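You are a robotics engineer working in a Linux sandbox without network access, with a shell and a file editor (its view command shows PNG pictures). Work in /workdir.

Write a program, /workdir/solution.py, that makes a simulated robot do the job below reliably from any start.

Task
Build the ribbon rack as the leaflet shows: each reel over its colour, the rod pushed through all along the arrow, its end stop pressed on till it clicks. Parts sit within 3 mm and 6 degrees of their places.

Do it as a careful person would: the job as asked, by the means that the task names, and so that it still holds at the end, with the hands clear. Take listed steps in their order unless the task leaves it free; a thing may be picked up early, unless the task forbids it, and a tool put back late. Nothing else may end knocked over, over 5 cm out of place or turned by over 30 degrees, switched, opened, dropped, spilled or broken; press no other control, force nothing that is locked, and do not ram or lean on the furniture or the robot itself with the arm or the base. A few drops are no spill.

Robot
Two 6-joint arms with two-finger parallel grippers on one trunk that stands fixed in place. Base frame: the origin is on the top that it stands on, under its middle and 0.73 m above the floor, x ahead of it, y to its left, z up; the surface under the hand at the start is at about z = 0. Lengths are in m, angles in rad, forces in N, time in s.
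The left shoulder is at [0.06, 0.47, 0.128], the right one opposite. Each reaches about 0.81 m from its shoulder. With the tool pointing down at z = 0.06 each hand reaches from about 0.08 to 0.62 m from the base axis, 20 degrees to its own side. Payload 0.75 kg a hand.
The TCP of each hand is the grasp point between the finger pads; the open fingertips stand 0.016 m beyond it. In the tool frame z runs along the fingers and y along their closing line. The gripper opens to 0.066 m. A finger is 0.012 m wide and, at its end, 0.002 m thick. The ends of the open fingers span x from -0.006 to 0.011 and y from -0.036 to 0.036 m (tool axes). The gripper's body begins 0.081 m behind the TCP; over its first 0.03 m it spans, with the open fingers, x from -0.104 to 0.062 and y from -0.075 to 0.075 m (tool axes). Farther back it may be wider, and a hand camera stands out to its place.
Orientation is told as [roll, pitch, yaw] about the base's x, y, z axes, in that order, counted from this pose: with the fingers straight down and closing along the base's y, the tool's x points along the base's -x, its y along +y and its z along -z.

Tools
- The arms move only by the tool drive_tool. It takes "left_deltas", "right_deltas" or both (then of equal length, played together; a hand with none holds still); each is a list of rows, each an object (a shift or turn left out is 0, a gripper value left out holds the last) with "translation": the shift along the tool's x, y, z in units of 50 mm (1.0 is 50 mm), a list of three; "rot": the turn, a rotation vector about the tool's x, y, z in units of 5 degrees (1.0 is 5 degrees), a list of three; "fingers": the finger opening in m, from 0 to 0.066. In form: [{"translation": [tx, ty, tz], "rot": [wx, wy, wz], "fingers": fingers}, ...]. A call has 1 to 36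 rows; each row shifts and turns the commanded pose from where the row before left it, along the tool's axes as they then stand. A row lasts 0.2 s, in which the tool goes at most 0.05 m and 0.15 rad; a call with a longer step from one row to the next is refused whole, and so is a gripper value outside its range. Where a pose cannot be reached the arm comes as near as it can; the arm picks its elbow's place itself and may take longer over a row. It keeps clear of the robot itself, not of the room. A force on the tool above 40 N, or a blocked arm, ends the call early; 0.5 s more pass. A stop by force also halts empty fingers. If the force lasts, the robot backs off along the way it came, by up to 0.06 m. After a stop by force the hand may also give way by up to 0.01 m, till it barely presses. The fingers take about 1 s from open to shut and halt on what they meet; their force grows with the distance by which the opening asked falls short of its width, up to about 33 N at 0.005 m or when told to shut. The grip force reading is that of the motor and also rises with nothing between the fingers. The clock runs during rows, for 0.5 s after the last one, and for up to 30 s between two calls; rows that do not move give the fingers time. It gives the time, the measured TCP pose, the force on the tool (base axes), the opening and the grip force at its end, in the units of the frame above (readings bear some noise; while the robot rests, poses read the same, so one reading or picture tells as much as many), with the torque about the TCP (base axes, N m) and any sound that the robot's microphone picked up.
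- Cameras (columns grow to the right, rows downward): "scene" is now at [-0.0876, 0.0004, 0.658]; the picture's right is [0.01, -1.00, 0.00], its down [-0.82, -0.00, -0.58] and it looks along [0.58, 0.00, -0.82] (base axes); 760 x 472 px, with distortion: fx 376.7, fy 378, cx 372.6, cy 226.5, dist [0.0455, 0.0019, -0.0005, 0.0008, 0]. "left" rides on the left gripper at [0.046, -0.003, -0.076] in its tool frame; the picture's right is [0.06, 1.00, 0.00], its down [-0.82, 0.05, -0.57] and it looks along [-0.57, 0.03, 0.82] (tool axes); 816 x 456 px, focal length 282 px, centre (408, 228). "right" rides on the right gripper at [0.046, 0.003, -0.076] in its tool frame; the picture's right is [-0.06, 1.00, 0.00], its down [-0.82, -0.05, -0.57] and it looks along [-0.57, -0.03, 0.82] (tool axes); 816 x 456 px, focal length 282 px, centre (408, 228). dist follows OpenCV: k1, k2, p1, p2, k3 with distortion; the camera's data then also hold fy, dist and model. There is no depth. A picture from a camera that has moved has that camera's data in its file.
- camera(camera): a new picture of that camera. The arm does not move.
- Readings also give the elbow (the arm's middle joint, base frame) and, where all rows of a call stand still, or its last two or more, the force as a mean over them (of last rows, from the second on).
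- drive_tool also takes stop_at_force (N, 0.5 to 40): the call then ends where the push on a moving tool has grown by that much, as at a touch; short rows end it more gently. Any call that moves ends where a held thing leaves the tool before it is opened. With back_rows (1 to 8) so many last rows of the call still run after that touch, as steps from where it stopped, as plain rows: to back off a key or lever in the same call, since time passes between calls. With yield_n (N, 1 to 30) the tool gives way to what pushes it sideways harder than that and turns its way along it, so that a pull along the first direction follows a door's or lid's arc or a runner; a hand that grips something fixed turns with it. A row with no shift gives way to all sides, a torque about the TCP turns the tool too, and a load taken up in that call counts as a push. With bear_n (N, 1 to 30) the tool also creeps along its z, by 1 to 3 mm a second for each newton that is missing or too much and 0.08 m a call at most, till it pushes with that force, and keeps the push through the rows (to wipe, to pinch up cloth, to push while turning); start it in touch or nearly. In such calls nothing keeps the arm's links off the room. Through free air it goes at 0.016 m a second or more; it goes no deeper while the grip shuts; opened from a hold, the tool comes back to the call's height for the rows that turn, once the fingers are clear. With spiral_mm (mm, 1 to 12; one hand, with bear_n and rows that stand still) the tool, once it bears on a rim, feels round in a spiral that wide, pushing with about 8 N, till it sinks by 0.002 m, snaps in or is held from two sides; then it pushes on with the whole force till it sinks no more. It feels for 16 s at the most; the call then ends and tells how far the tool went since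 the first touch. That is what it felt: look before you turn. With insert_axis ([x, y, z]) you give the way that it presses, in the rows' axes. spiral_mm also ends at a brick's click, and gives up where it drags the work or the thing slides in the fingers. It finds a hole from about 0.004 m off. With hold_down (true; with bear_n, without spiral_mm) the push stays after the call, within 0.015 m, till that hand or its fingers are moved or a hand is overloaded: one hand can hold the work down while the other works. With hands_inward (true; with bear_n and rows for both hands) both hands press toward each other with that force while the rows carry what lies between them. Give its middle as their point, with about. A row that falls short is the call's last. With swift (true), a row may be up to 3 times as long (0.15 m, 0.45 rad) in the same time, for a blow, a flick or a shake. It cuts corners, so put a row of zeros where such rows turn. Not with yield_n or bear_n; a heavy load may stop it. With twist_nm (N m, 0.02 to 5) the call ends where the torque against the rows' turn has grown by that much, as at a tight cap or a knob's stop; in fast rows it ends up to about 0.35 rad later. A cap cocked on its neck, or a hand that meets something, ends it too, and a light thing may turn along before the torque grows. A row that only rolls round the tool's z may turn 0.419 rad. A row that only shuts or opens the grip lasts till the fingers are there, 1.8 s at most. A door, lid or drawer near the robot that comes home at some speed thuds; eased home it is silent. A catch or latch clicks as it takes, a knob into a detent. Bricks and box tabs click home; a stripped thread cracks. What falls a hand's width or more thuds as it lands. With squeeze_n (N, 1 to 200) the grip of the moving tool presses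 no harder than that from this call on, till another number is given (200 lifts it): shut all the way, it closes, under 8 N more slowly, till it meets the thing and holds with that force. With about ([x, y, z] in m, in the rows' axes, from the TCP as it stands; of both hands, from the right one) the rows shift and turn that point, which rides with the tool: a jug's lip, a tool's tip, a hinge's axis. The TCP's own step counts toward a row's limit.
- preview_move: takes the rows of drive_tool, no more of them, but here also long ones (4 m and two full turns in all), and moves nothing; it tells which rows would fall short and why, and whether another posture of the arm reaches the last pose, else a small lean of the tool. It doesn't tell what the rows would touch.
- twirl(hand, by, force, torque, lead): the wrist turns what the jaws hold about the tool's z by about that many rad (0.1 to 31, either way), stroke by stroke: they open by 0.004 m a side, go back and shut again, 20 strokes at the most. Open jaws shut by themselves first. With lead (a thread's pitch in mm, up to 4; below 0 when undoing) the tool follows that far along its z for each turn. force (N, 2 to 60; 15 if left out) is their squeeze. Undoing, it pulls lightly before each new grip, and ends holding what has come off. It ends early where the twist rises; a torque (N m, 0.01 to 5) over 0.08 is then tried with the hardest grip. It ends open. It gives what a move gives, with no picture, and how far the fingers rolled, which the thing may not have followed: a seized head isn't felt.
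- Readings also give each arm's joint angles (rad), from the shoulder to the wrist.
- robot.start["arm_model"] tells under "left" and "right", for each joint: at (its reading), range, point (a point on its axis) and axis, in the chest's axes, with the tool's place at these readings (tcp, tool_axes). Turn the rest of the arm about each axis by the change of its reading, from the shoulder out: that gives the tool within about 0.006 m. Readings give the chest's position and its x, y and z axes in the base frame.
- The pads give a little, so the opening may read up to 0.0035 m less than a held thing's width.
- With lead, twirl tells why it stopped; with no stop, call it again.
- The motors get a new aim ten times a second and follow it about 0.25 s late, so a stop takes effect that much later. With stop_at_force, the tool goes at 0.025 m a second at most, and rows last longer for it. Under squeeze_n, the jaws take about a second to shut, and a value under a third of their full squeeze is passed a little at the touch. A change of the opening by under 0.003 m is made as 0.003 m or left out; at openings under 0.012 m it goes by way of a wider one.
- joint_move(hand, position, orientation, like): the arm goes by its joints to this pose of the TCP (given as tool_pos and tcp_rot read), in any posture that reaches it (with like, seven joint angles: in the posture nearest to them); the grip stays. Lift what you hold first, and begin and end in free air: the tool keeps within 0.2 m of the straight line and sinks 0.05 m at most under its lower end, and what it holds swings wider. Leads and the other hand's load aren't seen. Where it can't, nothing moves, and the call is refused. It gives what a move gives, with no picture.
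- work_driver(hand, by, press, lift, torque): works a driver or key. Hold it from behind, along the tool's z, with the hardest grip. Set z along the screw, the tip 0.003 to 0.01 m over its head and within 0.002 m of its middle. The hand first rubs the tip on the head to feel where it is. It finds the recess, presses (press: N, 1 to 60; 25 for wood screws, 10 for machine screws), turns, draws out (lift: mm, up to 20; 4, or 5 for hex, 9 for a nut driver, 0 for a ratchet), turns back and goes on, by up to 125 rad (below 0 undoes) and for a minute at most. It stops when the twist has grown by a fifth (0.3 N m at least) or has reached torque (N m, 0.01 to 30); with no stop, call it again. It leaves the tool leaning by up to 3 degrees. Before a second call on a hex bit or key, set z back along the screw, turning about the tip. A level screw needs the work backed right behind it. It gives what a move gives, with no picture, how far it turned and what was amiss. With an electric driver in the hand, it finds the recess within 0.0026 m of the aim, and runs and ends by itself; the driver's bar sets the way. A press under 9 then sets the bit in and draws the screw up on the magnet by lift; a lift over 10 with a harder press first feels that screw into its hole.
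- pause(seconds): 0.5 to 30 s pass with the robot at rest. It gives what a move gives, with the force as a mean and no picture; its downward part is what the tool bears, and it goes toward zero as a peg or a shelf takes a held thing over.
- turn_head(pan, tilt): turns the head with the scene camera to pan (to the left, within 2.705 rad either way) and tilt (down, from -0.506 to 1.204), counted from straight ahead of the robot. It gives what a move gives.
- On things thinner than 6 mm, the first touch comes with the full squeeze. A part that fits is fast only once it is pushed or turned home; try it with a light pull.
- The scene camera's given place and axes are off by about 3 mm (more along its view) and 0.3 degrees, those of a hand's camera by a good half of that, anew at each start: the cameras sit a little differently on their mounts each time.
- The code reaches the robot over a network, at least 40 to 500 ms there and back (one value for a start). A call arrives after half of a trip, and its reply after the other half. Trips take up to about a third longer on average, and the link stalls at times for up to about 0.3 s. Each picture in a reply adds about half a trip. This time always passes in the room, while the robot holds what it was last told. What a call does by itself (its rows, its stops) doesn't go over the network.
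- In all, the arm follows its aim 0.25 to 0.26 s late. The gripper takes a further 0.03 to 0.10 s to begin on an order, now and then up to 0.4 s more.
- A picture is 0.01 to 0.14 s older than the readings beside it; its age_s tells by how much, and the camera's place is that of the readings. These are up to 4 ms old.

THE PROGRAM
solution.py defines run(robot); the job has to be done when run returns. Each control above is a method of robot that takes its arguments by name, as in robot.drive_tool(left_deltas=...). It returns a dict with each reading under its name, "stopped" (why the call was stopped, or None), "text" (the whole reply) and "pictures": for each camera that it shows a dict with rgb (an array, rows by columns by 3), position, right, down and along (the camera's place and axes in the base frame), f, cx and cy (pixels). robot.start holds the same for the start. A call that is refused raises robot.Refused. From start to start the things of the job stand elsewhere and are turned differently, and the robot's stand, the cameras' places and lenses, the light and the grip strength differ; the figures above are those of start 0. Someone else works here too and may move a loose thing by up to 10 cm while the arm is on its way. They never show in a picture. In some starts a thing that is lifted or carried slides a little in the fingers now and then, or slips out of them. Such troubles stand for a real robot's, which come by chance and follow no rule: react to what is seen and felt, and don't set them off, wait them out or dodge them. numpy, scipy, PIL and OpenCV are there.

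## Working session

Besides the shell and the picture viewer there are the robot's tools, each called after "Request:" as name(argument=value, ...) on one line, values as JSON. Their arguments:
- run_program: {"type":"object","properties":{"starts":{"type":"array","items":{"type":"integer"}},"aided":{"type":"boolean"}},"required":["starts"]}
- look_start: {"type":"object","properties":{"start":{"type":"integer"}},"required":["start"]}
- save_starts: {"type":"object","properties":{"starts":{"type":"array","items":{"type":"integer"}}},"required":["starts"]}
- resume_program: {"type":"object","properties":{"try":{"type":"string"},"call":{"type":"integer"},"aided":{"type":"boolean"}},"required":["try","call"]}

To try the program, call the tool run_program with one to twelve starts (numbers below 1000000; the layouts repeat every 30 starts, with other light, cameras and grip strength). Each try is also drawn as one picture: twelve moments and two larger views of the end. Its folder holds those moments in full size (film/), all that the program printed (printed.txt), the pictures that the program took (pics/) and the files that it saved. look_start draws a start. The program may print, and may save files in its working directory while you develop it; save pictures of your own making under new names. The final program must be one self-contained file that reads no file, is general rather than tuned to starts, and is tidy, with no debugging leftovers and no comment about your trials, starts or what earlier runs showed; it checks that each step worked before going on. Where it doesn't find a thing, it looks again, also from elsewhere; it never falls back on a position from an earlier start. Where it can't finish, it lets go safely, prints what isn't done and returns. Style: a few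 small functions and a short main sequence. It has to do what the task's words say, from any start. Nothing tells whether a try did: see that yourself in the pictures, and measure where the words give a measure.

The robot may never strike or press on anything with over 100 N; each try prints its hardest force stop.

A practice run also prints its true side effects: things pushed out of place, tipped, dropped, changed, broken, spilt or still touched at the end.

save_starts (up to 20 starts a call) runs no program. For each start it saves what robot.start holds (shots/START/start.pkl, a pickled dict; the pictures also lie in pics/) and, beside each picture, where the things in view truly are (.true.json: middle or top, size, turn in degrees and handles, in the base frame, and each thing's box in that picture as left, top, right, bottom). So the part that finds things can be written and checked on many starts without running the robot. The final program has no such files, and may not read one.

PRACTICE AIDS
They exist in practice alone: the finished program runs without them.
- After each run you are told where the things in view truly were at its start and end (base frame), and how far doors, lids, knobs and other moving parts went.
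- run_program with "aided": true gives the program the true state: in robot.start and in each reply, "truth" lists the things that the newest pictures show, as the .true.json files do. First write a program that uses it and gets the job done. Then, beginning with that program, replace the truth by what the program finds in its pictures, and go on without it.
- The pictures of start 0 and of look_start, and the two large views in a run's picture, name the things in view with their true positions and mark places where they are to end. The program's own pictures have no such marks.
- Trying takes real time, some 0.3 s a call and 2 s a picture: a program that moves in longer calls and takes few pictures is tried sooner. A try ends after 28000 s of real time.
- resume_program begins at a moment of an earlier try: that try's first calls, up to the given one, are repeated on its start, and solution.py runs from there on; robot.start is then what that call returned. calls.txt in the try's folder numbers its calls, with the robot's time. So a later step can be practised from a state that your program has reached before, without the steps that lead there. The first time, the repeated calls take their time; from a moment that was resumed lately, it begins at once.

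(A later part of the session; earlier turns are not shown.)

```bash
cd /workdir; for r in runs/049_start*; do echo $r; grep "INSERT\|TROUBLE\|SEATED" $r/log.txt | cut -c1-120; done
```

```text
runs/049_start64
 INSERT divider 0 [-2.0 7.5 9.7 0.9 -0.1 0.9] [-1.1  2.3 10.6]
 INSERT divider 1 [-3.8 7.3 9.5 1.0 0.2 0.7] [-2.8  5.9 12.1]
TROUBLE divider 1 the divider does not go in
 INSERT divider 0 [0.3 0.3 -0.3 0.0 0.6 -0.1] [3.7 2.4 4.7]
 SEATED divider True [-0.0 -0.1 -0.2 0.5 0.4 -0.1]
 INSERT divider 0 [-2.3 5.8 10.0 1.6 0.1 0.3] [-2.2  2.  12.1]
 INSERT divider 1 [0.1 1.6 2.9 0.5 -0.4 0.1] [ 2.8 -3.7  5.1]
 SEATED divider True [0.2 0.0 -0.7 -0.1 0.2 0.1]
 INSERT divider 0 [0.0 0.7 3.8 0.3 0.3 0.1] [-6.3 -5.1 13.4]
 SEATED divider True [0.1 -0.0 -1.0 0.2 0.2 0.2]
 INSERT divider 0 [-2.1 6.5 10.8 1.4 0.0 0.5] [-1.8  3.9 12.8]
 INSERT divider 1 [-2.5 7.4 10.3 1.2 0.6 0.3] [-2.6  7.8 12.5]
TROUBLE divider 3 the divider does not go in
 INSERT divider 0 [0.4 0.0 1.9 0.2 0.4 -0.2] [-2.3 -3.3  3. ]
 SEATED divider True [0.2 -0.1 0.2 0.4 0.2 -0.4]
 INSERT guide bar 0 [-2.9 2.0 14.0 0.5 0.4 0.0] [ 0.3  1.8 21. ]
 INSERT guide bar 1 [-1.5 1.3 14.2 0.7 0.2 0.1] [ 0.2  1.  21.6]
 INSERT guide bar 2 [-0.1 0.1 -0.7 -0.3 -0.3 -0.1] [1.7 2.3 3.4]
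 SEATED guide bar True [-0.1 -0.1 -0.1 0.0 -0.1 -0.1]
 INSERT scale 0 [-8.2 0.6 7.2 1.6 0.4 0.3] [ 0.2  5.2 16.8]
 INSERT scale 1 [-9.0 0.5 7.0 1.2 0.5 0.3] [ 1.4  8.8 15.7]
 INSERT scale 2 [-11.8 -0.2 6.9 1.5 0.6 0.3] [ 0.2  4.7 16.2]
TROUBLE scale the scale does not go into the groove
 INSERT scale 0 [-15.5 -0.9 6.9 2.0 0.7 0.2] [-3.3  1.4 12.9]
 INSERT scale 1 [-14.4 2.0 12.4 2.1 1.7 1.1] [ 2.6 11.2 16.2]
 INSERT scale 2 [-0.4 0.3 0.6 0.5 -0.0 -0.3] [3.2 8.  7.7]
 SEATED scale True [-0.1 -0.1 0.7 0.6 0.9 0.1]
 INSERT scale 0 [-10.1 -0.3 5.3 1.2 0.6 0.1] [-1.2  2.8 12.7]
 INSERT scale 1 [-11.0 1.6 10.4 2.1 0.9 0.7] [-4.5 -1.4 16.2]
 INSERT scale 2 [-11.9 1.4 10.0 2.1 0.8 0.9] [ 0.8  8.5 18.8]
TROUBLE scale b the scale does not go into the groove
 INSERT scale 0 [-1.9 -0.3 -0.5 -0.1 -0.4 0.1] [ 2.   7.4 11.4]
 SEATED scale True [-0.1 -0.0 -0.4 -0.1 0.4 -0.1]
runs/049_start66
 INSERT divider 0 [-0.0 0.4 2.8 0.3 0.6 -0.1] [-0.6 -0.7  6.5]
 SEATED divider True [-0.2 0.0 -0.3 -0.3 -0.1 0.0]
 INSERT divider 0 [-0.3 0.1 2.7 0.0 -0.6 -0.6] [-1.4 -0.6 13.1]
 SEATED divider True [-0.1 -0.0 -0.2 0.2 0.8 0.5]
 INSERT divider 0 [-0.3 1.6 2.6 0.2 0.3 -0.3] [-0.3  2.   3.4]
 SEATED divider True [0.1 0.0 -1.0 -0.3 -0.0 -0.2]
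 INSERT divider 0 [0.3 0.9 0.1 0.0 -0.6 -0.1] [1.2 1.7 4.3]
 SEATED divider True [-0.1 0.0 -0.1 -0.0 0.1 0.1]
 INSERT divider 0 [-0.4 1.5 3.5 0.9 -0.3 -0.2] [ 2.1 -5.7  3.9]
 SEATED divider True [-0.2 0.0 -0.5 -0.0 0.2 0.1]
 INSERT divider 0 [-0.2 4.0 7.8 0.8 0.3 -0.6] [-0.3  0.4 12.9]
 INSERT divider 1 [-0.2 2.5 4.7 0.1 -0.3 -0.5] [-2.3 -1.  13.1]
TROUBLE divider 3 the divider does not go in
 INSERT divider 0 [0.1 0.3 -1.0 -0.2 -0.6 -0.0] [ 2.5  6.5 10. ]
 SEATED divider True [-0.1 0.0 -0.7 -0.1 0.4 0.1]
 INSERT guide bar 0 [2.2 -0.9 16.0 -0.5 -0.3 -0.4] [-1.4 -0.3 22.1]
 INSERT guide bar 1 [1.3 -1.8 15.8 -0.5 -0.2 -0.3] [-0.4 -2.6 21.6]
 INSERT guide bar 2 [3.1 -1.4 15.8 -0.6 -0.5 -0.1] [ 0.2 -0.8 19.4]
TROUBLE guide bar the guide bar does not go onto the pegs
 INSERT guide bar 0 [3.4 -1.0 16.2 -0.2 -0.7 -0.1] [-1.6 -2.4 21.8]
 INSERT guide bar 1 [1.9 -1.9 15.7 -0.5 -0.5 -0.3] [-0.4 -1.  20.8]
 INSERT guide bar 2 [2.1 0.5 2.4 -0.3 0.6 -0.4] [0.4 3.4 4.4]
 SEATED guide bar True [-0.1 0.5 0.9 -0.1 0.4 -0.2]
 INSERT scale 0 [1.2 0.8 2.4 0.2 -0.7 -0.0] [-7.5 16.2 10.1]
 SEATED scale True [-0.1 -0.1 0.6 0.5 0.2 -0.0]
 INSERT scale 0 [5.8 -4.5 9.7 -1.4 -1.8 0.1] [ -5.5 -10.5   9.4]
 INSERT scale 1 [5.2 -6.2 9.6 -1.4 -1.9 -0.1] [-2.2 -5.1 11.2]
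 INSERT scale 2 [2.6 -0.3 0.9 -0.6 -0.6 0.3] [-4.7 -9.8  3.5]
 SEATED scale True [0.0 0.1 -0.7 -0.5 0.0 0.0]
runs/049_start69
 INSERT divider 0 [-0.2 4.6 10.2 0.6 -0.1 0.5] [ 1.5 -3.3  6.6]
 INSERT divider 1 [0.2 0.4 2.7 0.2 0.3 0.3] [-2.8  0.   6.4]
 SEATED divider True [0.1 0.0 -0.4 -0.2 -0.1 -0.1]
 INSERT divider 0 [-0.0 0.5 1.2 -0.5 0.4 -0.2] [ 1.3 -0.1  2.8]
 SEATED divider True [-0.2 0.0 -0.5 0.2 0.0 0.2]
 INSERT divider 0 [-0.8 3.5 10.0 0.6 -0.2 0.0] [-0.2 -0.3  7.1]
 INSERT divider 1 [-0.0 5.1 9.7 1.1 -0.3 0.2] [-0.9 -1.3  9.6]
TROUBLE divider 2 the divider does not go in
 INSERT divider 0 [0.6 -0.2 0.8 0.2 0.3 -0.1] [3.3 1.6 4.8]
 SEATED divider True [0.1 0.0 -0.6 -0.0 0.3 0.0]
 INSERT divider 0 [0.2 0.4 1.8 0.5 0.5 0.0] [ 0.1 -2.5  5.5]
 SEATED divider True [0.4 0.0 -0.2 -0.2 -0.1 -0.1]
 INSERT divider 0 [0.3 0.5 0.1 0.0 0.1 -0.2] [-0.1 -1.3  2.1]
 SEATED divider True [0.2 0.0 -0.3 -0.2 0.2 0.0]
 INSERT guide bar 0 [3.0 0.6 5.3 -0.3 0.6 -0.1] [4.3 5.9 6.2]
 INSERT guide bar 1 [3.2 2.0 6.8 0.1 -3.3 0.7] [-1.1 -4.2 16.5]
 INSERT guide bar 2 [2.8 1.4 6.5 -0.3 -3.1 0.2] [ 2.8  2.5 11.9]
TROUBLE guide bar the guide bar does not go onto the pegs
 INSERT guide bar 0 [2.3 0.6 1.8 -0.1 0.3 -0.1] [4.5 5.7 5.9]
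 SEATED guide bar True [-0.0 0.6 -0.3 -0.0 0.1 -0.0]
 INSERT scale 0 [1.1 -0.0 0.2 -0.3 -0.4 -0.4] [1.7 1.3 3.5]
 SEATED scale True [-0.1 -0.1 0.8 0.4 -0.0 -0.0]
 INSERT scale 0 [0.4 0.4 0.3 0.2 0.1 -0.3] [-4.6 -7.9  2.8]
 SEATED scale True [0.0 0.1 -0.7 -0.4 -0.3 -0.0]
runs/049_start74
 INSERT divider 0 [0.3 0.1 -0.0 -0.1 -0.8 -0.1] [-6.7 10.5  5.9]
 SEATED divider True [-0.0 0.0 0.1 -0.1 0.1 0.2]
 INSERT divider 0 [-0.3 -0.0 1.4 -0.2 0.0 0.0] [-0.8  0.7  7.7]
 SEATED divider True [-0.1 0.0 -0.4 -0.0 -0.1 0.0]
 INSERT divider 0 [0.2 0.1 0.6 -0.4 -0.8 -0.3] [-1.2  4.2  8.4]
 SEATED divider True [0.0 0.0 0.5 -0.1 -0.0 0.3]
 INSERT divider 0 [-0.3 0.6 0.8 -0.3 -0.0 -0.0] [2.1 3.7 5. ]
 SEATED divider True [-0.2 -0.0 -0.3 0.2 -0.0 0.0]
 INSERT divider 0 [0.2 0.4 -0.9 -0.9 -0.8 -0.5] [ 0.3 -0.6  6.9]
 SEATED divider True [0.1 -0.0 -0.1 0.2 -0.0 0.0]
 INSERT divider 0 [-0.4 0.7 -0.0 0.2 0.3 -0.0] [-0.9  0.5  4.1]
 SEATED divider True [-0.3 -0.0 -0.1 0.1 -0.2 0.0]
 INSERT guide bar 0 [-0.3 0.9 0.1 1.0 -0.3 0.4] [1.6 1.2 4.1]
 SEATED guide bar True [0.0 0.4 -0.7 -0.0 -0.1 -0.0]
 INSERT scale 0 [-0.4 -7.1 10.2 0.2 -1.3 0.1] [-3.  -9.2  9.1]
 INSERT scale 1 [-0.7 0.1 3.0 0.9 -0.9 0.0] [-3.9 -8.   2.8]
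 SEATED scale True [-0.7 0.0 -0.5 -0.1 0.8 0.1]
 INSERT scale 0 [-1.8 0.1 5.9 0.1 -0.6 -0.5] [ 1.7 -2.8  9.6]
 INSERT scale 1 [-3.2 0.0 5.8 0.4 -0.7 0.6] [-0.5 -5.1  8.5]
 INSERT scale 2 [-2.3 -0.2 2.6 0.3 -0.5 0.8] [ 0.8 -1.8  2.3]
 SEATED scale True [-0.0 -0.1 0.8 0.5 2.0 0.4]
```

```bash
cd /workdir && awk '/SAVED divider 1 after/,/SAVED divider 2 after/' runs/049_start64/log.txt | grep -v "find\|measure\|\[d0" | cut -c1-175 | head -90
```

```text
SAVED divider 1 after call 5 time 3.80
PLAN divider [('left', 15, -100), ('right', 15, 100)]
 WAY left 15.00 1.00 0.00 12 [-90.0, 17.0, 116.0, 43.0, 43.0, -97.0] [-63.0, 48.0, 63.0, 33.0, 65.0, -92.0]
  sight left divider tray 0.76 520 [-5.4 -1.8 0.6 -0.4 -3.0 1.4]
  sight left divider tray 0.67 449 [-0.0 -1.1 -0.5 0.1 0.0 0.2]
     back [-0.03, 0.02, -0.49, -0.09, 0.04, -0.02]
     forth [-0.07, 0.26, 0.09, 0.04, 0.02, -0.37] [[-0.05, 0.01, -0.35, 0.0, 0.04, -0.28], [-0.02, 0.18, 0.06, -0.04, 0.0, 0.0]]
   settle 0 [1.5 0.4 1.5 -0.2 0.1 -0.1]
  at part [-0.0 -1.2 -0.2 -0.1 0.1 0.1]
  hold 10.90 [0.0 1.3 0.5 0.1 -0.0 -0.0]
  sight left base 0.87 885 [-2.6 1.0 0.1 -1.8 0.2 -0.2]
  sight left base 0.83 722 [0.1 0.2 -0.2 -0.1 -0.3 0.1]
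     back [-0.12, 0.27, -0.11, 0.07, 0.35, 0.16]
     forth [0.07, 0.09, 0.35, -0.4, -0.38, -0.13] [[0.02, 0.16, -0.35, 0.01, -0.23, -0.19], [-0.08, 0.19, 0.38, -0.25, 0.23, 0.07]]
   settle 0 [0.0 -0.6 -3.5 -0.4 -0.1 0.1]
     back [0.05, 0.16, -0.2, -0.31, 0.13, 0.34]
     forth [-0.02, 0.1, 0.28, 0.14, -0.3, -0.14] [[0.01, 0.25, -0.46, -0.16, -0.4, -0.27], [-0.05, 0.25, 0.53, -0.17, 0.3, 0.26]]
   settle 1 [-0.0 0.5 -2.1 0.1 0.1 -0.0]
   way [1.1 -2.3 -1.5 0.0 0.2 -0.1] [ 0.991 -0.169  4.1  ]
   way [0.2 -5.2 -4.5 -0.3 0.6 -0.1] [-17.909  -3.264  -0.2  ]
   way [-0.4 4.5 2.5 0.1 0.2 0.3] [16.559  3.635 -3.1  ]
   way [-1.3 6.2 4.0 0.2 -0.1 0.5] [14.382  2.886 -1.5  ]
   way [-0.2 5.9 10.7 0.7 -0.3 0.3] [-2.509 -0.45  10.6  ]
  sight left base 0.81 783 [0.5 -1.6 -1.0 0.6 0.2 0.3]
 INSERT divider 0 [-2.0 7.5 9.7 0.9 -0.1 0.9] [-1.1  2.3 10.6]
  sight left base 0.84 764 [-0.7 1.6 1.0 -0.5 -0.1 -0.4]
     back [0.2, -0.17, 0.27, 0.07, -0.08, 0.47]
     forth [0.15, -0.35, 0.0, -0.0, 0.33, 0.05] [[0.12, 0.13, -0.28, -0.16, -0.17, 0.09], [0.09, 0.01, 0.54, -0.13, 0.24, 0.26]]
   settle 0 [-1.8 0.9 3.2 0.0 -0.0 0.3]
     back [0.1, -0.04, 0.18, 0.03, -0.06, 0.01]
     forth [0.12, -0.31, 0.14, -0.36, -0.25, -0.0] [[0.19, 0.11, -0.18, -0.15, -0.31, 0.09], [0.14, -0.16, 0.61, -0.33, 0.21, 0.26]]
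   settle 1 [0.4 -0.3 1.5 -0.3 -0.5 0.0]
   way [-0.1 -2.4 -1.0 -0.3 0.4 -0.3] [-12.118  -2.576   3.3  ]
   way [0.6 -3.5 -3.8 -0.4 0.5 -0.2] [-17.576  -3.563   1.9  ]
   way [-0.1 5.4 3.3 0.2 -0.1 0.2] [17.935  3.36  -1.3  ]
   way [-2.8 5.3 4.3 -0.1 0.1 0.3] [14.425  2.667 -3.3  ]
   way [-1.4 5.6 10.2 0.7 -0.3 0.1] [-6.432 -1.134 12.1  ]
  sight left base 0.81 780 [0.4 -2.0 -1.0 0.6 0.2 0.3]
 INSERT divider 1 [-3.8 7.3 9.5 1.0 0.2 0.7] [-2.8  5.9 12.1]
TROUBLE divider 1 the divider does not go in
SAVED divider 1 trouble4 after call 57 time 147.10
PLAN divider [('right', 16, 100)]
 WAY right 16.00 0.00 0.00 12 [65.0, 47.0, 60.0, -17.0, 61.0, 57.0] [44.0, 35.0, 85.0, -14.0, 44.0, 37.0]
  sight right base 0.83 1032 [-4.5 2.4 0.7 0.7 -1.3 -2.0]
  sight right base 0.84 998 [-0.2 0.0 -0.2 -0.0 0.1 -0.1]
     back [0.06, 0.11, -0.15, 0.03, 0.19, 0.22]
     forth [-0.0, 0.14, 0.41, -0.04, -0.1, 0.09] [[0.04, 0.0, -0.1, -0.03, -0.07, 0.0], [-0.0, 0.1, 0.28, 0.02, 0.13, 0.21]]
   settle 0 [2.0 -1.2 3.1 0.3 0.3 -0.1]
     back [-0.19, 0.21, -0.13, 0.41, 0.15, -0.45]
     forth [-0.06, 0.07, 0.5, 0.03, -0.23, -0.25] [[-0.06, 0.12, -0.18, -0.01, -0.2, -0.25], [-0.04, 0.14, 0.56, 0.26, 0.22, 0.07]]
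   settle 1 [1.7 -1.3 3.1 0.2 0.3 -0.3]
  at part [-1.6 1.3 0.3 0.1 0.4 0.2]
  hold 10.90 [-0.0 -1.4 0.4 -0.1 0.0 0.0]
  sight right base 0.83 970 [0.3 -0.5 0.9 0.7 0.4 -0.3]
  sight right base 0.84 934 [0.2 0.3 0.1 0.0 -0.0 -0.1]
     back [0.07, 0.02, 0.26, -0.42, -0.16, 0.32]
     forth [0.07, -0.03, 0.01, -0.14, -0.29, 0.25] [[0.01, 0.07, -0.09, -0.17, -0.4, 0.02], [0.04, 0.05, 0.47, -0.1, 0.1, 0.29]]
   settle 0 [-0.7 0.9 0.6 0.3 0.1 -0.1]
     back [-0.1, 0.15, -0.22, 0.22, 0.28, -0.15]
     forth [0.08, 0.1, -0.49, -0.12, 0.41, 0.08] [[-0.05, 0.15, -0.21, -0.24, -0.17, -0.07], [0.08, 0.1, 0.2, 0.02, 0.26, 0.33]]
   settle 1 [-0.9 0.7 1.6 0.0 -0.1 0.0]
     back [-0.13, -0.1, 0.02, 0.2, 0.21, -0.45]
     forth [0.03, -0.0, -0.07, -0.02, 0.04, 0.1] [[-0.11, 0.11, -0.21, -0.24, -0.15, -0.27], [0.1, 0.1, 0.17, 0.11, 0.35, 0.38]]
   settle 2 [-0.3 0.1 0.4 0.0 0.0 -0.1]
   way [1.8 -1.5 -3.6 -0.8 -0.4 -0.1] [-0.535 -0.062  6.   ]
   way [0.1 -1.3 -3.1 -0.6 -0.3 0.2] [-8.825 10.998 -2.   ]
   way [0.1 0.6 -2.4 -0.2 -0.1 0.1] [  4.265 -11.003   0.1  ]
   way [-0.6 0.9 0.8 -0.0 0.2 -0.0] [-7.624 11.605 -1.3  ]
   way [-0.4 0.6 1.0 0.2 0.4 0.0] [-1.346  4.2    4.7  ]
  sight right base 0.84 620 [-0.4 0.8 -1.0 -0.1 -0.2 -0.1]
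 INSERT divider 0 [0.3 0.3 -0.3 0.0 0.6 -0.1] [3.7 2.4 4.7]
  sight right base 0.84 891 [-0.4 -0.0 0.3 0.1 0.1 0.2]
 SEATED divider True [-0.0 -0.1 -0.2 0.5 0.4 -0.1]
SAVED divider 2 after call 104 time 252.00
```

```bash
cd /workdir; wc -l src/*; cat src/00_head* src/10_shapes* src/20_models*
```

```text
   63 src/00_head.py
   86 src/10_shapes.py
   71 src/20_models.py
  213 src/30_vision.py
   98 src/35_find.py
   62 src/36_kit.py
  146 src/40_arm.py
  170 src/50_hand.py
  183 src/60_handling.py
   74 src/70_steps.py
  241 src/75_rod.py
   59 src/78_bar.py
  110 src/90_main.py
 1576 total
"""Builds the ribbon rack: dividers, reels, rod, end stop, guide bar and scale.

Every thing has a small model of convex solids whose outline is fitted to the pictures.
The hands are steered by what their own cameras see of the held part and of its place.
Lengths are in metres, angles in degrees, and poses are 4 x 4 matrices.
"""
from collections import namedtuple

import cv2
import numpy as np
from scipy.optimize import linear_sum_assignment
from scipy.spatial import ConvexHull, Delaunay
from scipy.spatial.transform import Rotation

MM = 0.001


# ---------------------------------------------------------------- poses

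def shift(x=0.0, y=0.0, z=0.0):
    pose = np.eye(4)
    pose[:3, 3] = x, y, z
    return pose


def turn(x=0.0, y=0.0, z=0.0):
    pose = np.eye(4)
    pose[:3, :3] = cv2.Rodrigues(np.radians([x, y, z]))[0]
    return pose


def from_twist(twist):
    return shift(*twist[:3]) @ turn(*twist[3:])


def to_twist(pose):
    return np.r_[pose[:3, 3], Rotation.from_matrix(pose[:3, :3]).as_rotvec(degrees=True)]


def in_metres(twist):
    """A twist given in mm and degrees."""
    return np.multiply(twist, (MM, MM, MM, 1, 1, 1))


def step(x=0.0, y=0.0, z=0.0):
    """A shift given in mm."""
    return shift(x * MM, y * MM, z * MM)


def between(a, b):
    """Shift and turn from pose a to pose b, in the axes of a."""
    return to_twist(inv(a) @ b)


def apply(pose, points):
    return np.asarray(points) @ pose[:3, :3].T + pose[:3, 3]


def heading(pose):
    return np.degrees(np.arctan2(pose[1, 0], pose[0, 0]))


inv, norm = np.linalg.inv, np.linalg.norm


# ---------------------------------------------------------------- shapes

class Shape:
    """Convex solids, each given in mm as (first end polygon, second end polygon, colour)."""

    def __init__(self, solids):
        normals, offsets, ends, faces, owners, starts = [], [], [], [], [], []
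        for index, (a, b, _) in enumerate(solids):
            a, b = np.array(a) * MM, np.array(b) * MM
            a2, b2, first, count = np.roll(a, -1, 0), np.roll(b, -1, 0), len(normals), len(a)
            normal = np.vstack([np.cross(b2 - a, b - a2), np.cross(a, a2).sum(0), np.cross(b, b2).sum(0)])
            normal /= norm(normal, axis=1, keepdims=True)
            on_face = np.vstack([a, a[0], b[0]])
            normal *= np.sign(((on_face - (a + b).mean(0) / 2) * normal).sum(1))[:, None]
            starts.append(first)
            normals += list(normal)
            offsets += list((normal * on_face).sum(1))
            for i in range(count):
                ends += [(a[i], b[i]), (a[i], a2[i]), (b[i], b2[i])]
                faces += [(first + i, first + other) for other in ((i - 1) % count, count, count + 1)]
                owners += [index] * 3
        self.normals, self.offsets, self.starts = np.float32(normals), np.float32(offsets), starts
        self.ends, self.faces, self.owners = np.array(ends), np.array(faces), np.array(owners)
        self.colours = np.array([solid[2] for solid in solids], float)
        self.corners = self.ends[:, 0]
        self.radius = norm(self.ends, axis=2).max()

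    def silhouette(self, eye):
        facing = self.normals @ eye > self.offsets
        rim = facing[self.faces[:, 0]] != facing[self.faces[:, 1]]
        return self.ends[rim], self.owners[rim]

    def cast(self, eye, rays):
        """Depth of the first solid on each ray, its index and the index of its face."""
        depth, (solid, face) = np.full(len(rays), np.inf), np.zeros((2, len(rays)), int)
        near = norm(np.cross(rays, eye), axis=1) < self.radius * norm(rays, axis=1)
        slope = np.float32(rays[near]) @ self.normals.T + np.float32(1e-12)
        cut = np.float32(self.offsets - self.normals @ eye) / slope
        enter = np.maximum.reduceat(np.where(slope < 0, cut, -np.inf), self.starts, axis=1)
        leave = np.minimum.reduceat(np.where(slope > 0, cut, np.inf), self.starts, axis=1)
        enter[(enter >= leave) | (enter < 0)] = np.inf
        depth[near], solid[near] = enter.min(1), enter.argmin(1)
        face[near] = abs(cut - depth[near, None]).argmin(1)
        return depth, solid, face


def prism(axis, low, high, polygon, colour, upper=None):
    ends = (polygon, low), (polygon if upper is None else upper, high)
    return (*(np.insert(np.array(p, float), axis, at, axis=1) for p, at in ends), colour)


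def box(x, y, z, colour):
    return prism(2, *z, [(x[0], y[0]), (x[1], y[0]), (x[1], y[1]), (x[0], y[1])], colour)


def disc(axis, low, high, radius, colour, at=(0, 0), upper=None, sides=20):
    angles = np.arange(sides) * 2 * np.pi / sides
    ring = np.c_[np.cos(angles), np.sin(angles)] * (1 + 3.3 / sides ** 2)
    return prism(axis, low, high, ring * radius + at, colour, ring * (upper or radius) + at)


def spots(half, radius, colour, at=(0, 0), sides=20):
    """Round marks on the two faces of a part that is twice so thick along x."""
    return [disc(0, *around(side * half, 0.02), radius, colour, at, sides=sides) for side in (-1, 1)]


def around(middle, half):
    return middle - half, middle + half


class Body:
    """A shape at a pose, and the body that it rests on: itself where that is the table, none where it is in a hand.

    The pose of a loose body is known only roughly, so it is no landmark. A missing one has to be searched for.
    """
    loose = missing = False

    def __init__(self, name, shape, pose, on=None):
        self.name, self.shape, self.pose, self.on = name, shape, pose, on or self

    def distance(self, points):
        """About how far the nearest of these points is from the body."""
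        beyond = apply(inv(self.pose), points) @ self.shape.normals.T - self.shape.offsets
        return np.maximum.reduceat(beyond, self.shape.starts, axis=1).min()


# ---------------------------------------------------------------- the things, in mm and RGB

TABLE, WALNUT, HOLLOW, BEECH = (123, 142, 121), (122, 86, 70), (36, 24, 18), (205, 165, 120)
WHITE, BRASS, STEEL, GREY, BLACK = (205, 198, 192), (205, 160, 60), (205, 207, 212), (130, 130, 138), (48, 48, 50)
RIBBONS = {'purple reel': (140, 85, 160), 'blue reel': (70, 100, 170), 'green reel': (75, 140, 88),
           'yellow reel': (230, 185, 60), 'red reel': (190, 58, 62)}
UNKNOWN = (np.nan,) * 3

DECK, ROW, PITCH, GROOVE, PEGS = 22, 18, 40, -48, ((-115, -28), (115, -28))
AXLE = DECK + 34.7
SLOTS = [PITCH * (i - 2.5) for i in range(6)]
CRADLES = {colour: PITCH * (2 - i) for i, colour in enumerate(RIBBONS)}


def base_shape():
    """x runs along the base to the arrow's end, y from the scale's groove to the reels."""
    face = DECK - 1, DECK + 0.02
    solids = [box((-139.5, 139.5), (-57.8, 57.8), (DECK - 16, DECK), WALNUT), box((-102.2, 102.2), around(GROOVE, 1.85), face, HOLLOW),
              box((125.6, 138), around(ROW, 4.9), face, WHITE),
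              prism(2, *face, [(125.6, ROW - 12), (125.6, ROW + 12), (110.2, ROW)], WHITE)]
    solids += [box(around(x, 6.2), around(ROW, 23.3), face, HOLLOW) for x in SLOTS]
    solids += [box(around(x, 11.9), around(ROW + side, 2.9), (DECK, DECK + 5.7), RIBBONS[colour])
               for colour, x in CRADLES.items() for side in (-19, 19)]
    for at in PEGS:
        solids += [disc(2, DECK, DECK + 4, 6.4, BRASS, at, sides=12), disc(2, DECK, DECK + 17, 2.75, BRASS, at, sides=8),
                   disc(2, DECK + 17, DECK + 20.3, 2.75, BRASS, at, upper=1.5, sides=8)]
    return Shape(solids)


def divider_shape():
    corner = [(9 + 14 * np.cos(a), 47 + 14 * np.sin(a)) for a in np.linspace(0, np.pi / 2, 5)]
    return Shape([prism(0, -6, 6, [(-23, 0), (23, 0)] + corner + [(-y, z) for y, z in corner[::-1]], BEECH),
                  *spots(6, 5.7, (90, 68, 52), (0, 47), sides=12)])


def reel_shape(colour):
    return Shape([disc(0, -12, -10.4, 29, WHITE, sides=32), disc(0, 10.4, 12, 29, WHITE, sides=32),
                  disc(0, -11, 11, 26.8, colour, sides=32), *spots(12, 22, colour), *spots(12.02, 13, WHITE)])


def finger_shape(side, tip, root, back, colour):
    """A tapering finger; tip and root are given as (least x, greatest x, thickness, z)."""
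    ends = [[(x0, -back * side), (x1, -back * side), (x1, y * side), (x0, y * side)] for x0, x1, y, _ in (tip, root)]
    return prism(2, tip[3], root[3], ends[0], colour, ends[1])


BASE, DIVIDER = base_shape(), divider_shape()
REELS, ANY_REEL = {name: reel_shape(colour) for name, colour in RIBBONS.items()}, reel_shape(UNKNOWN)
ROD = Shape([disc(0, -125.5, -103.5, 10.8, BLACK), disc(0, -103.5, 118, 4.9, STEEL, sides=16),
             disc(0, 118, 125.5, 4.9, STEEL, upper=1.8, sides=16)])
STOP = Shape([disc(0, -11, 9, 10.8, BLACK), disc(0, 9, 11, 10.8, BLACK, upper=8.5), disc(0, -11.02, -10.9, 5.2, (5, 5, 5))])
BAR = Shape([box((-125, 125), (-7, 7), (0, 10), BEECH)] + [disc(2, 9.9, 10.02, 3.5, HOLLOW, (x, 0), sides=12) for x, _ in PEGS])
SCALE = Shape([box((-101.6, 101.6), (-1.45, 1.45), (0, 30), (210, 175, 80))])
DIVIDER_TRAY = Shape([box((-130, 130), (-32.2, 32.2), (0, 12.5), GREY)])
REEL_TRAY = Shape([box((-135, 135), (-30, 30), (0, 4.5), GREY)])
ROD_TRAY = Shape([box((-125, 126), (-66, 18), (0, 4.5), (150, 148, 155))]
                 + [box(around(x, 5), around(y, 2.5), (4.5, 29.5), GREY) for x in (-75, 75) for y in (-8.5, 8.5)])
SCALE_TRAY = Shape([box((-60, 60), (-16, 16), (0, 12), GREY)])
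LEAFLET = Shape([prism(0, -210, 210, [(0, 0), (4, 0), (141, 269), (137, 269)], (225, 215, 200))])
FINGERTIPS = {side: Shape([finger_shape(side, (-1.85, 8, 1.85, 15.7), (-7.9, 17, 11, -20.3), 0, BLACK)]) for side in (-1, 1)}
FINGER_ROOTS = {side: Shape([finger_shape(side, (-10, 19, 13, -18), (-14, 27, 19, -45), 1, UNKNOWN),
                             box((-14, 32), (-side, 24 * side), (-64, -45), UNKNOWN)]) for side in (-1, 1)}
FINGER_MASKS = {side: Shape([finger_shape(side, (-3, 9.2, 2.8, 17), (-9.5, 18.5, 12.5, -20), 0.6, UNKNOWN)]) for side in (-1, 1)}
FINGER_POINTS = np.array([(np.interp(-z, (-15.7, 20, 45), xs), y * np.interp(-z, (-15.7, 20, 45), (1.85, 11, 19)), z)
                          for z in np.arange(15.7, -60, -5) for xs in ((-1.85, -8, -14), (3, 4, 6), (8, 17, 27)) for y in (0, 1)])


def finger_bodies(tool, opening, kinds=(FINGER_MASKS, FINGER_ROOTS)):
    return [Body('finger', shapes[side], tool @ shift(y=side * opening / 2)) for shapes in kinds for side in (-1, 1)]
```

```bash
cd /workdir; cat src/40_arm* src/50_hand*
```

```text
# ---------------------------------------------------------------- the arms

DOWN = turn(y=180)
JOINT_LIMITS = np.array([(-170, 170), (-88, 78), (-99, 163), (-170, 170), (12, 123), (-171, 171)])
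PLAY = np.array([(0.35, 0.5, 0.9, 0.35, 0.45, 0.4), (0, 2.5, 0.3, 0, 0, 0)])  # degrees, and more for each metre of reach
SAG = np.array([(0, -0.4, 0.5, 0, 0, 0), (0, 2.9, -0.3, 0, 0, 0)])
RUN_UP = np.array([0.3, 0.8, 0.5, 0.5, 0.5, 0.5])
STIFFNESS = np.array([1.25, 5, 5.2, 1.05, 1.4, 0.5])  # N m for each degree


class Trouble(Exception):
    """A step did not work out."""


class Arm:
    """One arm as its motors read it: kinematics, the pose last commanded (aim) and the lag of its joints."""

    def __init__(self, robot, side):
        self.robot, self.side, self.sign = robot, side, 1 if side == 'left' else -1
        model = robot.start['arm_model'][side]
        points = np.array([model['point'][i] for i in (1, 3, 5)] + [model['tcp']])
        self.shoulder = points[0] + robot.start['chest position']
        self.links = norm(np.diff(points, axis=0), axis=1)
        self.take(robot.start)
        self.aim, self.goal, self.trim = self.reading, self.reading, np.zeros((2, 6))

    def take(self, reply):
        self.reply, self.opening = reply, reply[self.side + '_gripper_width']
        self.force = np.array(reply[self.side + '_contact_force'])
        self.reading = shift(*reply[self.side + '_tool_pos'])
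        self.reading[:3, :3] = Rotation.from_euler('xyz', reply[self.side + '_tcp_rot']).as_matrix() @ DOWN[:3, :3]

    @property
    def joints(self):
        return self.inverse(self.reading)

    def forward(self, q):
        upper, fore, hand = self.links
        return (shift(*self.shoulder) @ turn(z=q[0]) @ turn(y=q[1]) @ shift(z=upper) @ turn(y=q[2]) @ shift(z=fore)
                @ turn(z=q[3]) @ turn(y=q[4]) @ turn(z=q[5]) @ shift(z=hand))

    def elbow(self, pose):
        q = self.inverse(pose)
        return apply(turn(z=q[0]) @ turn(y=q[1]), (0, 0, self.links[0])) + self.shoulder

    def inverse(self, pose):
        upper, fore, hand = self.links
        x, y, z = wrist = pose[:3, 3] - hand * pose[:3, 2] - self.shoulder
        elbow = np.arccos(np.clip((wrist @ wrist - upper ** 2 - fore ** 2) / (2 * upper * fore), -1, 1))
        lean = np.arctan2(np.hypot(x, y), z) - np.arctan2(fore * np.sin(elbow), upper + fore * np.cos(elbow))
        q = np.degrees([np.arctan2(y, x), lean, elbow])
        rest = (turn(z=q[0]) @ turn(y=q[1] + q[2])).T @ pose
        angles = np.arctan2(rest[1, 2], rest[0, 2]), np.arccos(min(rest[2, 2], 1)), np.arctan2(rest[2, 1], -rest[2, 0])
        return np.concatenate([q, np.degrees(angles)])

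    def room(self, pose):
        """Degrees left to the nearest end of a joint, or steps of 2 mm to the full stretch; below zero is out of reach."""
        q, wrist = self.inverse(pose), pose[:3, 3] - self.links[2] * pose[:3, 2] - self.shoulder
        stretch = (0.993 * self.links[:2].sum() - norm(wrist)) / (2 * MM)
        return min((q - JOINT_LIMITS[:, 0]).min(), (JOINT_LIMITS[:, 1] - q).min(), stretch)

    def clearance(self, points):
        """Steps of 2 mm between these points and the foot of the arm or the trunk."""
        to_foot = norm(points[:, :2] - self.shoulder[:2], axis=1) - 0.15 + 0.32 * points[:, 2]
        return min(to_foot.min(), norm(points[:, :2], axis=1).min() - 0.08) / (2 * MM)

    def reaches(self, pose):
        """Asks the robot whether it can come down to this pose, and go a little nearer to its shoulder."""
        inward = (self.shoulder - pose[:3, 3]) * (1, 1, 0)
        line = self.line(self.aim, step(z=100) @ pose, 1)
        aims = [line[len(line) // 2], line[-1], shift(*4 * MM * inward / norm(inward)) @ pose]
        return 'fall short' not in self.robot.preview_move(**{self.side + '_deltas': self.rows(aims)})['text']

    def strain(self, force, about=np.eye(4)):
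        """How far each joint has to be aimed ahead for a frame on the tool to push with this force."""
        q = self.joints
        shifts = np.array([((self.forward(q + nudge) - self.forward(q)) @ about)[:3, 3] for nudge in 0.01 * np.eye(6)])
        return shifts @ force / np.radians(0.01) / STIFFNESS

    def rows(self, aims):
        steps = [between(a, b) for a, b in zip([self.aim] + aims, aims)]
        return [{'translation': (s[:3] / 0.05).tolist(), 'rot': (s[3:] / 5).tolist()} for s in steps]

    def play_out(self, aims):
        """Commands these poses, one a row."""
        for first in range(0, len(aims), 36):
            part = aims[first:first + 36]
            self.take(self.robot.drive_tool(**{self.side + '_deltas': self.rows(part)}))
            self.aim = part[-1]
            if self.reply['stopped'] or 'out of reach' in self.reply['text']:
                self.aim = self.goal = self.reading
                note(self.reply['text'][:300])  # dev
                raise Trouble(f"the {self.side} arm was stopped: {self.reply['stopped'] or 'out of reach'}")

    def line(self, start, goal, pace):
        """Poses on a straight line; the tool turns the way round that the joints allow."""
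        first, last = self.inverse(start), self.inverse(goal)
        swing = max(norm(between(start, goal)[3:]), abs(last[5] - first[5]) + abs(last[0] - first[0]))
        length = max(norm(goal[:3, 3] - start[:3, 3]), abs(last - first)[:3].max() / 200)
        count = int(max(length / pace, swing / 5.5)) + 1
        poses = []
        for part in np.arange(1, count + 1) / count:
            pose = self.forward(first + part * (last - first))
            pose[:3, 3] = start[:3, 3] + part * (goal[:3, 3] - start[:3, 3])
            poses.append(pose)
        return poses

    def joint_path(self, poses, pace):
        line = poses[:1]
        for goal in poses[1:]:
            if self.room(goal) < -2:
                raise Trouble(f'the {self.side} arm cannot reach {goal[:3, 3].round(3)}')
            line += self.line(line[-1], goal, pace)
        return np.array([self.inverse(pose) for pose in line])

    def follow(self, path, gain=0):
        """Leads the joints along a path, each aimed ahead by its sag and by the play that friction gives it.

        With a gain, what a joint misses at the end trims its lag for the way that it last went.
        """
        lag, aims = path[0] - self.inverse(self.aim), []
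        for before, q in zip(path, path[1:]):
            rising, most = np.int8(q > before), np.minimum(12 * abs(q - before), 1)
            reach = 1, norm(self.forward(q)[:2, 3] - self.shoulder[:2])
            wanted = rising.choose(self.trim) + reach @ (SAG + (0.5 - rising) * PLAY)
            lag += np.clip(wanted - lag, -most, most)
            aims.append(self.forward(q - lag))
        self.goal = self.forward(path[-1])
        self.play_out(aims)
        self.trim[rising, range(6)] += gain * np.clip(self.joints - path[-1], -0.6, 0.6) * (abs(wanted - lag) < 0.05)

    def run_up(self, goal, onward, gain):
        """Backs off, and comes to the goal with each joint moving the way that leads onward."""
        q, now = self.inverse(goal), self.joints
        back = q - np.where(self.inverse(onward) > q, RUN_UP, -RUN_UP)
        self.follow(np.linspace(now, back, int(abs(back - now).max() / 0.8) + 5), gain)
        note('     back', (self.joints - back).round(2).tolist())  # dev
        self.follow(np.linspace(back, q, 7), gain)
        note('     forth', (self.joints - q).round(2).tolist(), self.trim.round(2).tolist())  # dev

    def grip(self, opening):
        """Sets the fingers' opening in mm."""
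        if opening == 0 or abs(opening * MM - self.opening) > 2 * MM:
            self.take(self.robot.drive_tool(**{self.side + '_deltas': [{'fingers': min(opening, 66) * MM}]}))


# ---------------------------------------------------------------- the hands, steered by their cameras

FIRST_LOOK, NEXT_LOOK = (8, 8, 7, 3, 3, 3), (1.5, 1.5, 1.5, 0.7, 0.7, 0.7)
CLEAR, ELBOW_ROOM, ENOUGH_ROOM = 0.105, 0.095, 16
HAND_CORNERS = np.array([(x, y, -60) for x in (-20, 20) for y in (-52, 52)] + [(-63, 0, -160)]) * MM
HAND_BULK = np.array([(x, y * side, z) for side in (-1, 1) for x, y, z in (
    (-22, 75, -81), (22, 75, -81), (62, 20, -81), (-104, 20, -81), (-104, 20, -130), (-30, 30, -200), (30, 30, -200))]) * MM


class Lost(Trouble):
    """A thing is not where it was thought to be."""


class Hand(Arm):
    """An arm that knows from its pictures how far its tool truly lies from where it is read."""

    def __init__(self, robot, side, world):
        self.world, self.mate, self.load, self.hold, self.way = world, None, None, None, None
        self.offset, self.skew = np.zeros(3), np.eye(3)
        super().__init__(robot, side)
        self.mount = inv(self.reading) @ View(robot.start['pictures'][side]).pose
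        self.eye, self.home = self.mount, shift(0.3, 0.4 * self.sign, 0.26) @ DOWN

    @property
    def pose(self):
        pose = shift(*self.reading[:3, 3] + self.offset)
        pose[:3, :3] = self.skew @ self.reading[:3, :3]
        return pose

    @pose.setter
    def pose(self, pose):
        self.offset, self.skew = pose[:3, 3] - self.reading[:3, 3], pose[:3, :3] @ self.reading[:3, :3].T

    def take(self, reply):
        super().take(reply)
        if self.load:
            self.load.pose = self.pose @ self.hold

    def as_read(self, pose):
        read = shift(*pose[:3, 3] - self.offset)
        read[:3, :3] = self.skew.T @ pose[:3, :3]
        return read

    def carrying(self, pose):
        """Where the tool has to be for its load to have this pose."""
        return pose @ inv(self.hold)

    def holds(self):
        if self.load:
            self.grip(0)
        return bool(self.load) and self.opening / MM > max(self.way.width - 4, 0.8)

    def raised(self, pose):
        """This tool pose, lifted till fingers and load pass over all things."""
        lowest = pose[2, 3] - 20 * MM
        if self.load:
            lowest = min(lowest, apply(pose @ self.hold, self.load.shape.corners)[:, 2].min())
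        return shift(z=max(CLEAR - lowest, 0)) @ pose

    def move(self, *goals, pace=0.025):
        self.follow(self.joint_path([self.reading] + [self.as_read(goal) for goal in goals], pace))

    def margin(self, pose):
        """The least room that a pose leaves the joints, the hand and its load, as far as it matters."""
        read, points = self.as_read(pose), apply(pose, HAND_BULK)
        rooms = [ENOUGH_ROOM, self.room(read), self.clearance(apply(read, HAND_CORNERS)),
                 (ELBOW_ROOM - self.sign * (self.elbow(read) - self.shoulder)[1]) / (2 * MM)]
        if self.load:
            load = apply(pose, np.linspace(0, apply(self.hold, self.load.shape.corners[::5]), 8).reshape(-1, 3))
            rooms, points = rooms + [self.clearance(load)], np.vstack([points, load])
        return min(*rooms, self.world.free_space(points) / (2 * MM))

    def fly(self, goal):
        """Goes over all things to the goal. Where the straight way is tight, it turns at a roomier place."""
        first, last = self.raised(self.pose), self.raised(goal)
        height, enough, flights = max(first[2, 3], last[2, 3]), min(self.margin(first), self.margin(last), 12) - 2, []
        spots = [first[:3, 3], last[:3, 3]] + [(x, y * self.sign, height) for y in (0.25, 0.12, 0.38) for x in (0.3, 0.38, 0.22)]
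        for stops in [[]] + [[shift(*spot - end[:3, 3]) @ end for end in (first, last)] for spot in spots]:
            stops = [first, *stops, last]
            flight = [self.raised(pose) for a, b in zip(stops, stops[1:]) for pose in self.line(a, b, 0.029)]
            flights.append((min(map(self.margin, flight)), flight))
            if flights[-1][0] > enough:
                break
        if len(flights) > 1: note('  FLY', self.side, enough, *[float(f[0]) for f in flights])  # dev
        self.move(first, *max(flights, key=lambda entry: entry[0])[1], goal, pace=0.03)
        self.trim -= self.trim.mean(0) / 2

    def feel(self, *goals, pace=0.002, force=(0, 0, 0), about=np.eye(4)):
        """Goes on from the last goal where it may touch something. Held up at a goal, it pushes with the force."""
        goals = [self.forward(self.inverse(self.as_read(goal)) + self.strain(force, about)) for goal in goals]
        self.follow(self.joint_path([self.goal] + goals, pace))

    def sink(self, goal, pace=0.002):
        """Goes down to a goal, and aims up to 6 mm lower where the hand stays above it. Returns that allowance."""
        extra = 0
        for _ in range(3):
            self.feel(shift(z=-extra) @ goal, pace=pace)
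            short = self.pose[2, 3] - goal[2, 3]
            if short < 1.2 * MM or extra > 5 * MM:
                break
            extra = min(extra + short, 6 * MM)
        return shift(z=-extra)

    def settle(self, goal, onward, within, about=np.eye(4), tries=range(1, 8)):
        """Comes to the goal again and again till a frame on the tool misses by less than given (mm, degrees)."""
        for attempt in range(tries.stop):
            self.run_up(self.as_read(goal), self.as_read(onward), 0.7 / (1 + attempt / 4))
            miss = between(goal @ about, self.pose @ about)
            note('   settle', attempt, miss)  # dev
            if attempt in tries and (abs(miss) < in_metres(within) * (1 + attempt / 8)).all():
                return

    def park(self):
        self.fly(shift(*self.home[:3, 3] - self.pose[:3, 3]) @ self.pose if self.load else self.home)

    def picture(self):
        view = View(self.robot.camera(camera=self.side)['pictures'][self.side])
        self.reading = view.pose @ inv(self.mount)
        return self.place_view(view)

    def place_view(self, view):
        view.pose = self.pose @ self.eye
        if self.load:
            self.load.pose = self.pose @ self.hold
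        return view

    def clutter(self, bodies):
        """What may hide these bodies or lie behind them."""
        middle = self.pose[:3, 3]
        near = [b for b in self.world if b not in bodies and norm(b.pose[:3, 3] - middle) < 0.25 + b.shape.radius]
        return near + finger_bodies(self.pose, self.opening) + finger_bodies(self.mate.pose, self.mate.opening)

    def calibrate(self):
        """Finds from the open fingertips how the camera sits on the hand."""
        view = self.picture()
        tips, roots = (finger_bodies(self.pose, self.opening, [kind]) for kind in (FINGERTIPS, FINGER_ROOTS))
        share, _, twist = fit(view, tips, roots, view.pose, in_metres((2, 2, 2, 0.2, 0.2, 0.2)))
        note('calibrate', share, twist)  # dev
        if share > 0.4:
            self.eye = self.eye @ inv(from_twist(twist))

    def sight(self, support, slack=NEXT_LOOK):
        """Takes a picture and corrects the tool's pose by a support and the things on it."""
        view, bodies = self.picture(), [b for b in self.world if b.on is support and not b.loose]
        for slack in dict.fromkeys((slack, FIRST_LOOK)):
            copies = [Body(b.name, b.shape, b.pose) for b in bodies]
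            share, count, twist = fit(view, copies, self.clutter(bodies), self.pose, in_metres(slack), wide=slack[0] > 2)
            note('  sight', self.side, support.name, share, count, twist)  # dev
            if share > 0.3 and count > 40:
                self.pose = self.pose @ inv(from_twist(twist))
                return self.place_view(view)
        shot(self, view, 'lost')  # dev
        raise Lost(f'the {support.name} is not where it was')

    def measure(self, view, body, slack, least=0.3):
        """Corrects the pose of a body and of what rests on it. The slack counts in its axes; a load turns about the fingers."""
        before = body.pose
        pivot = before @ shift(*inv(self.hold)[:3, 3]) if body is self.load else before
        share, count, twist = fit(view, [body], self.clutter([body]), pivot, in_metres(slack), wide=max(slack) > 2)
        note('  measure', self.side, body.name, share, count, twist)  # dev
        if share < least:
            body.pose = before
        for b in self.world:
            if b.on is body and b is not body:
                b.pose = body.pose @ inv(before) @ b.pose
        if body is self.load:
            self.hold = inv(self.pose) @ body.pose
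        return share >= least
```

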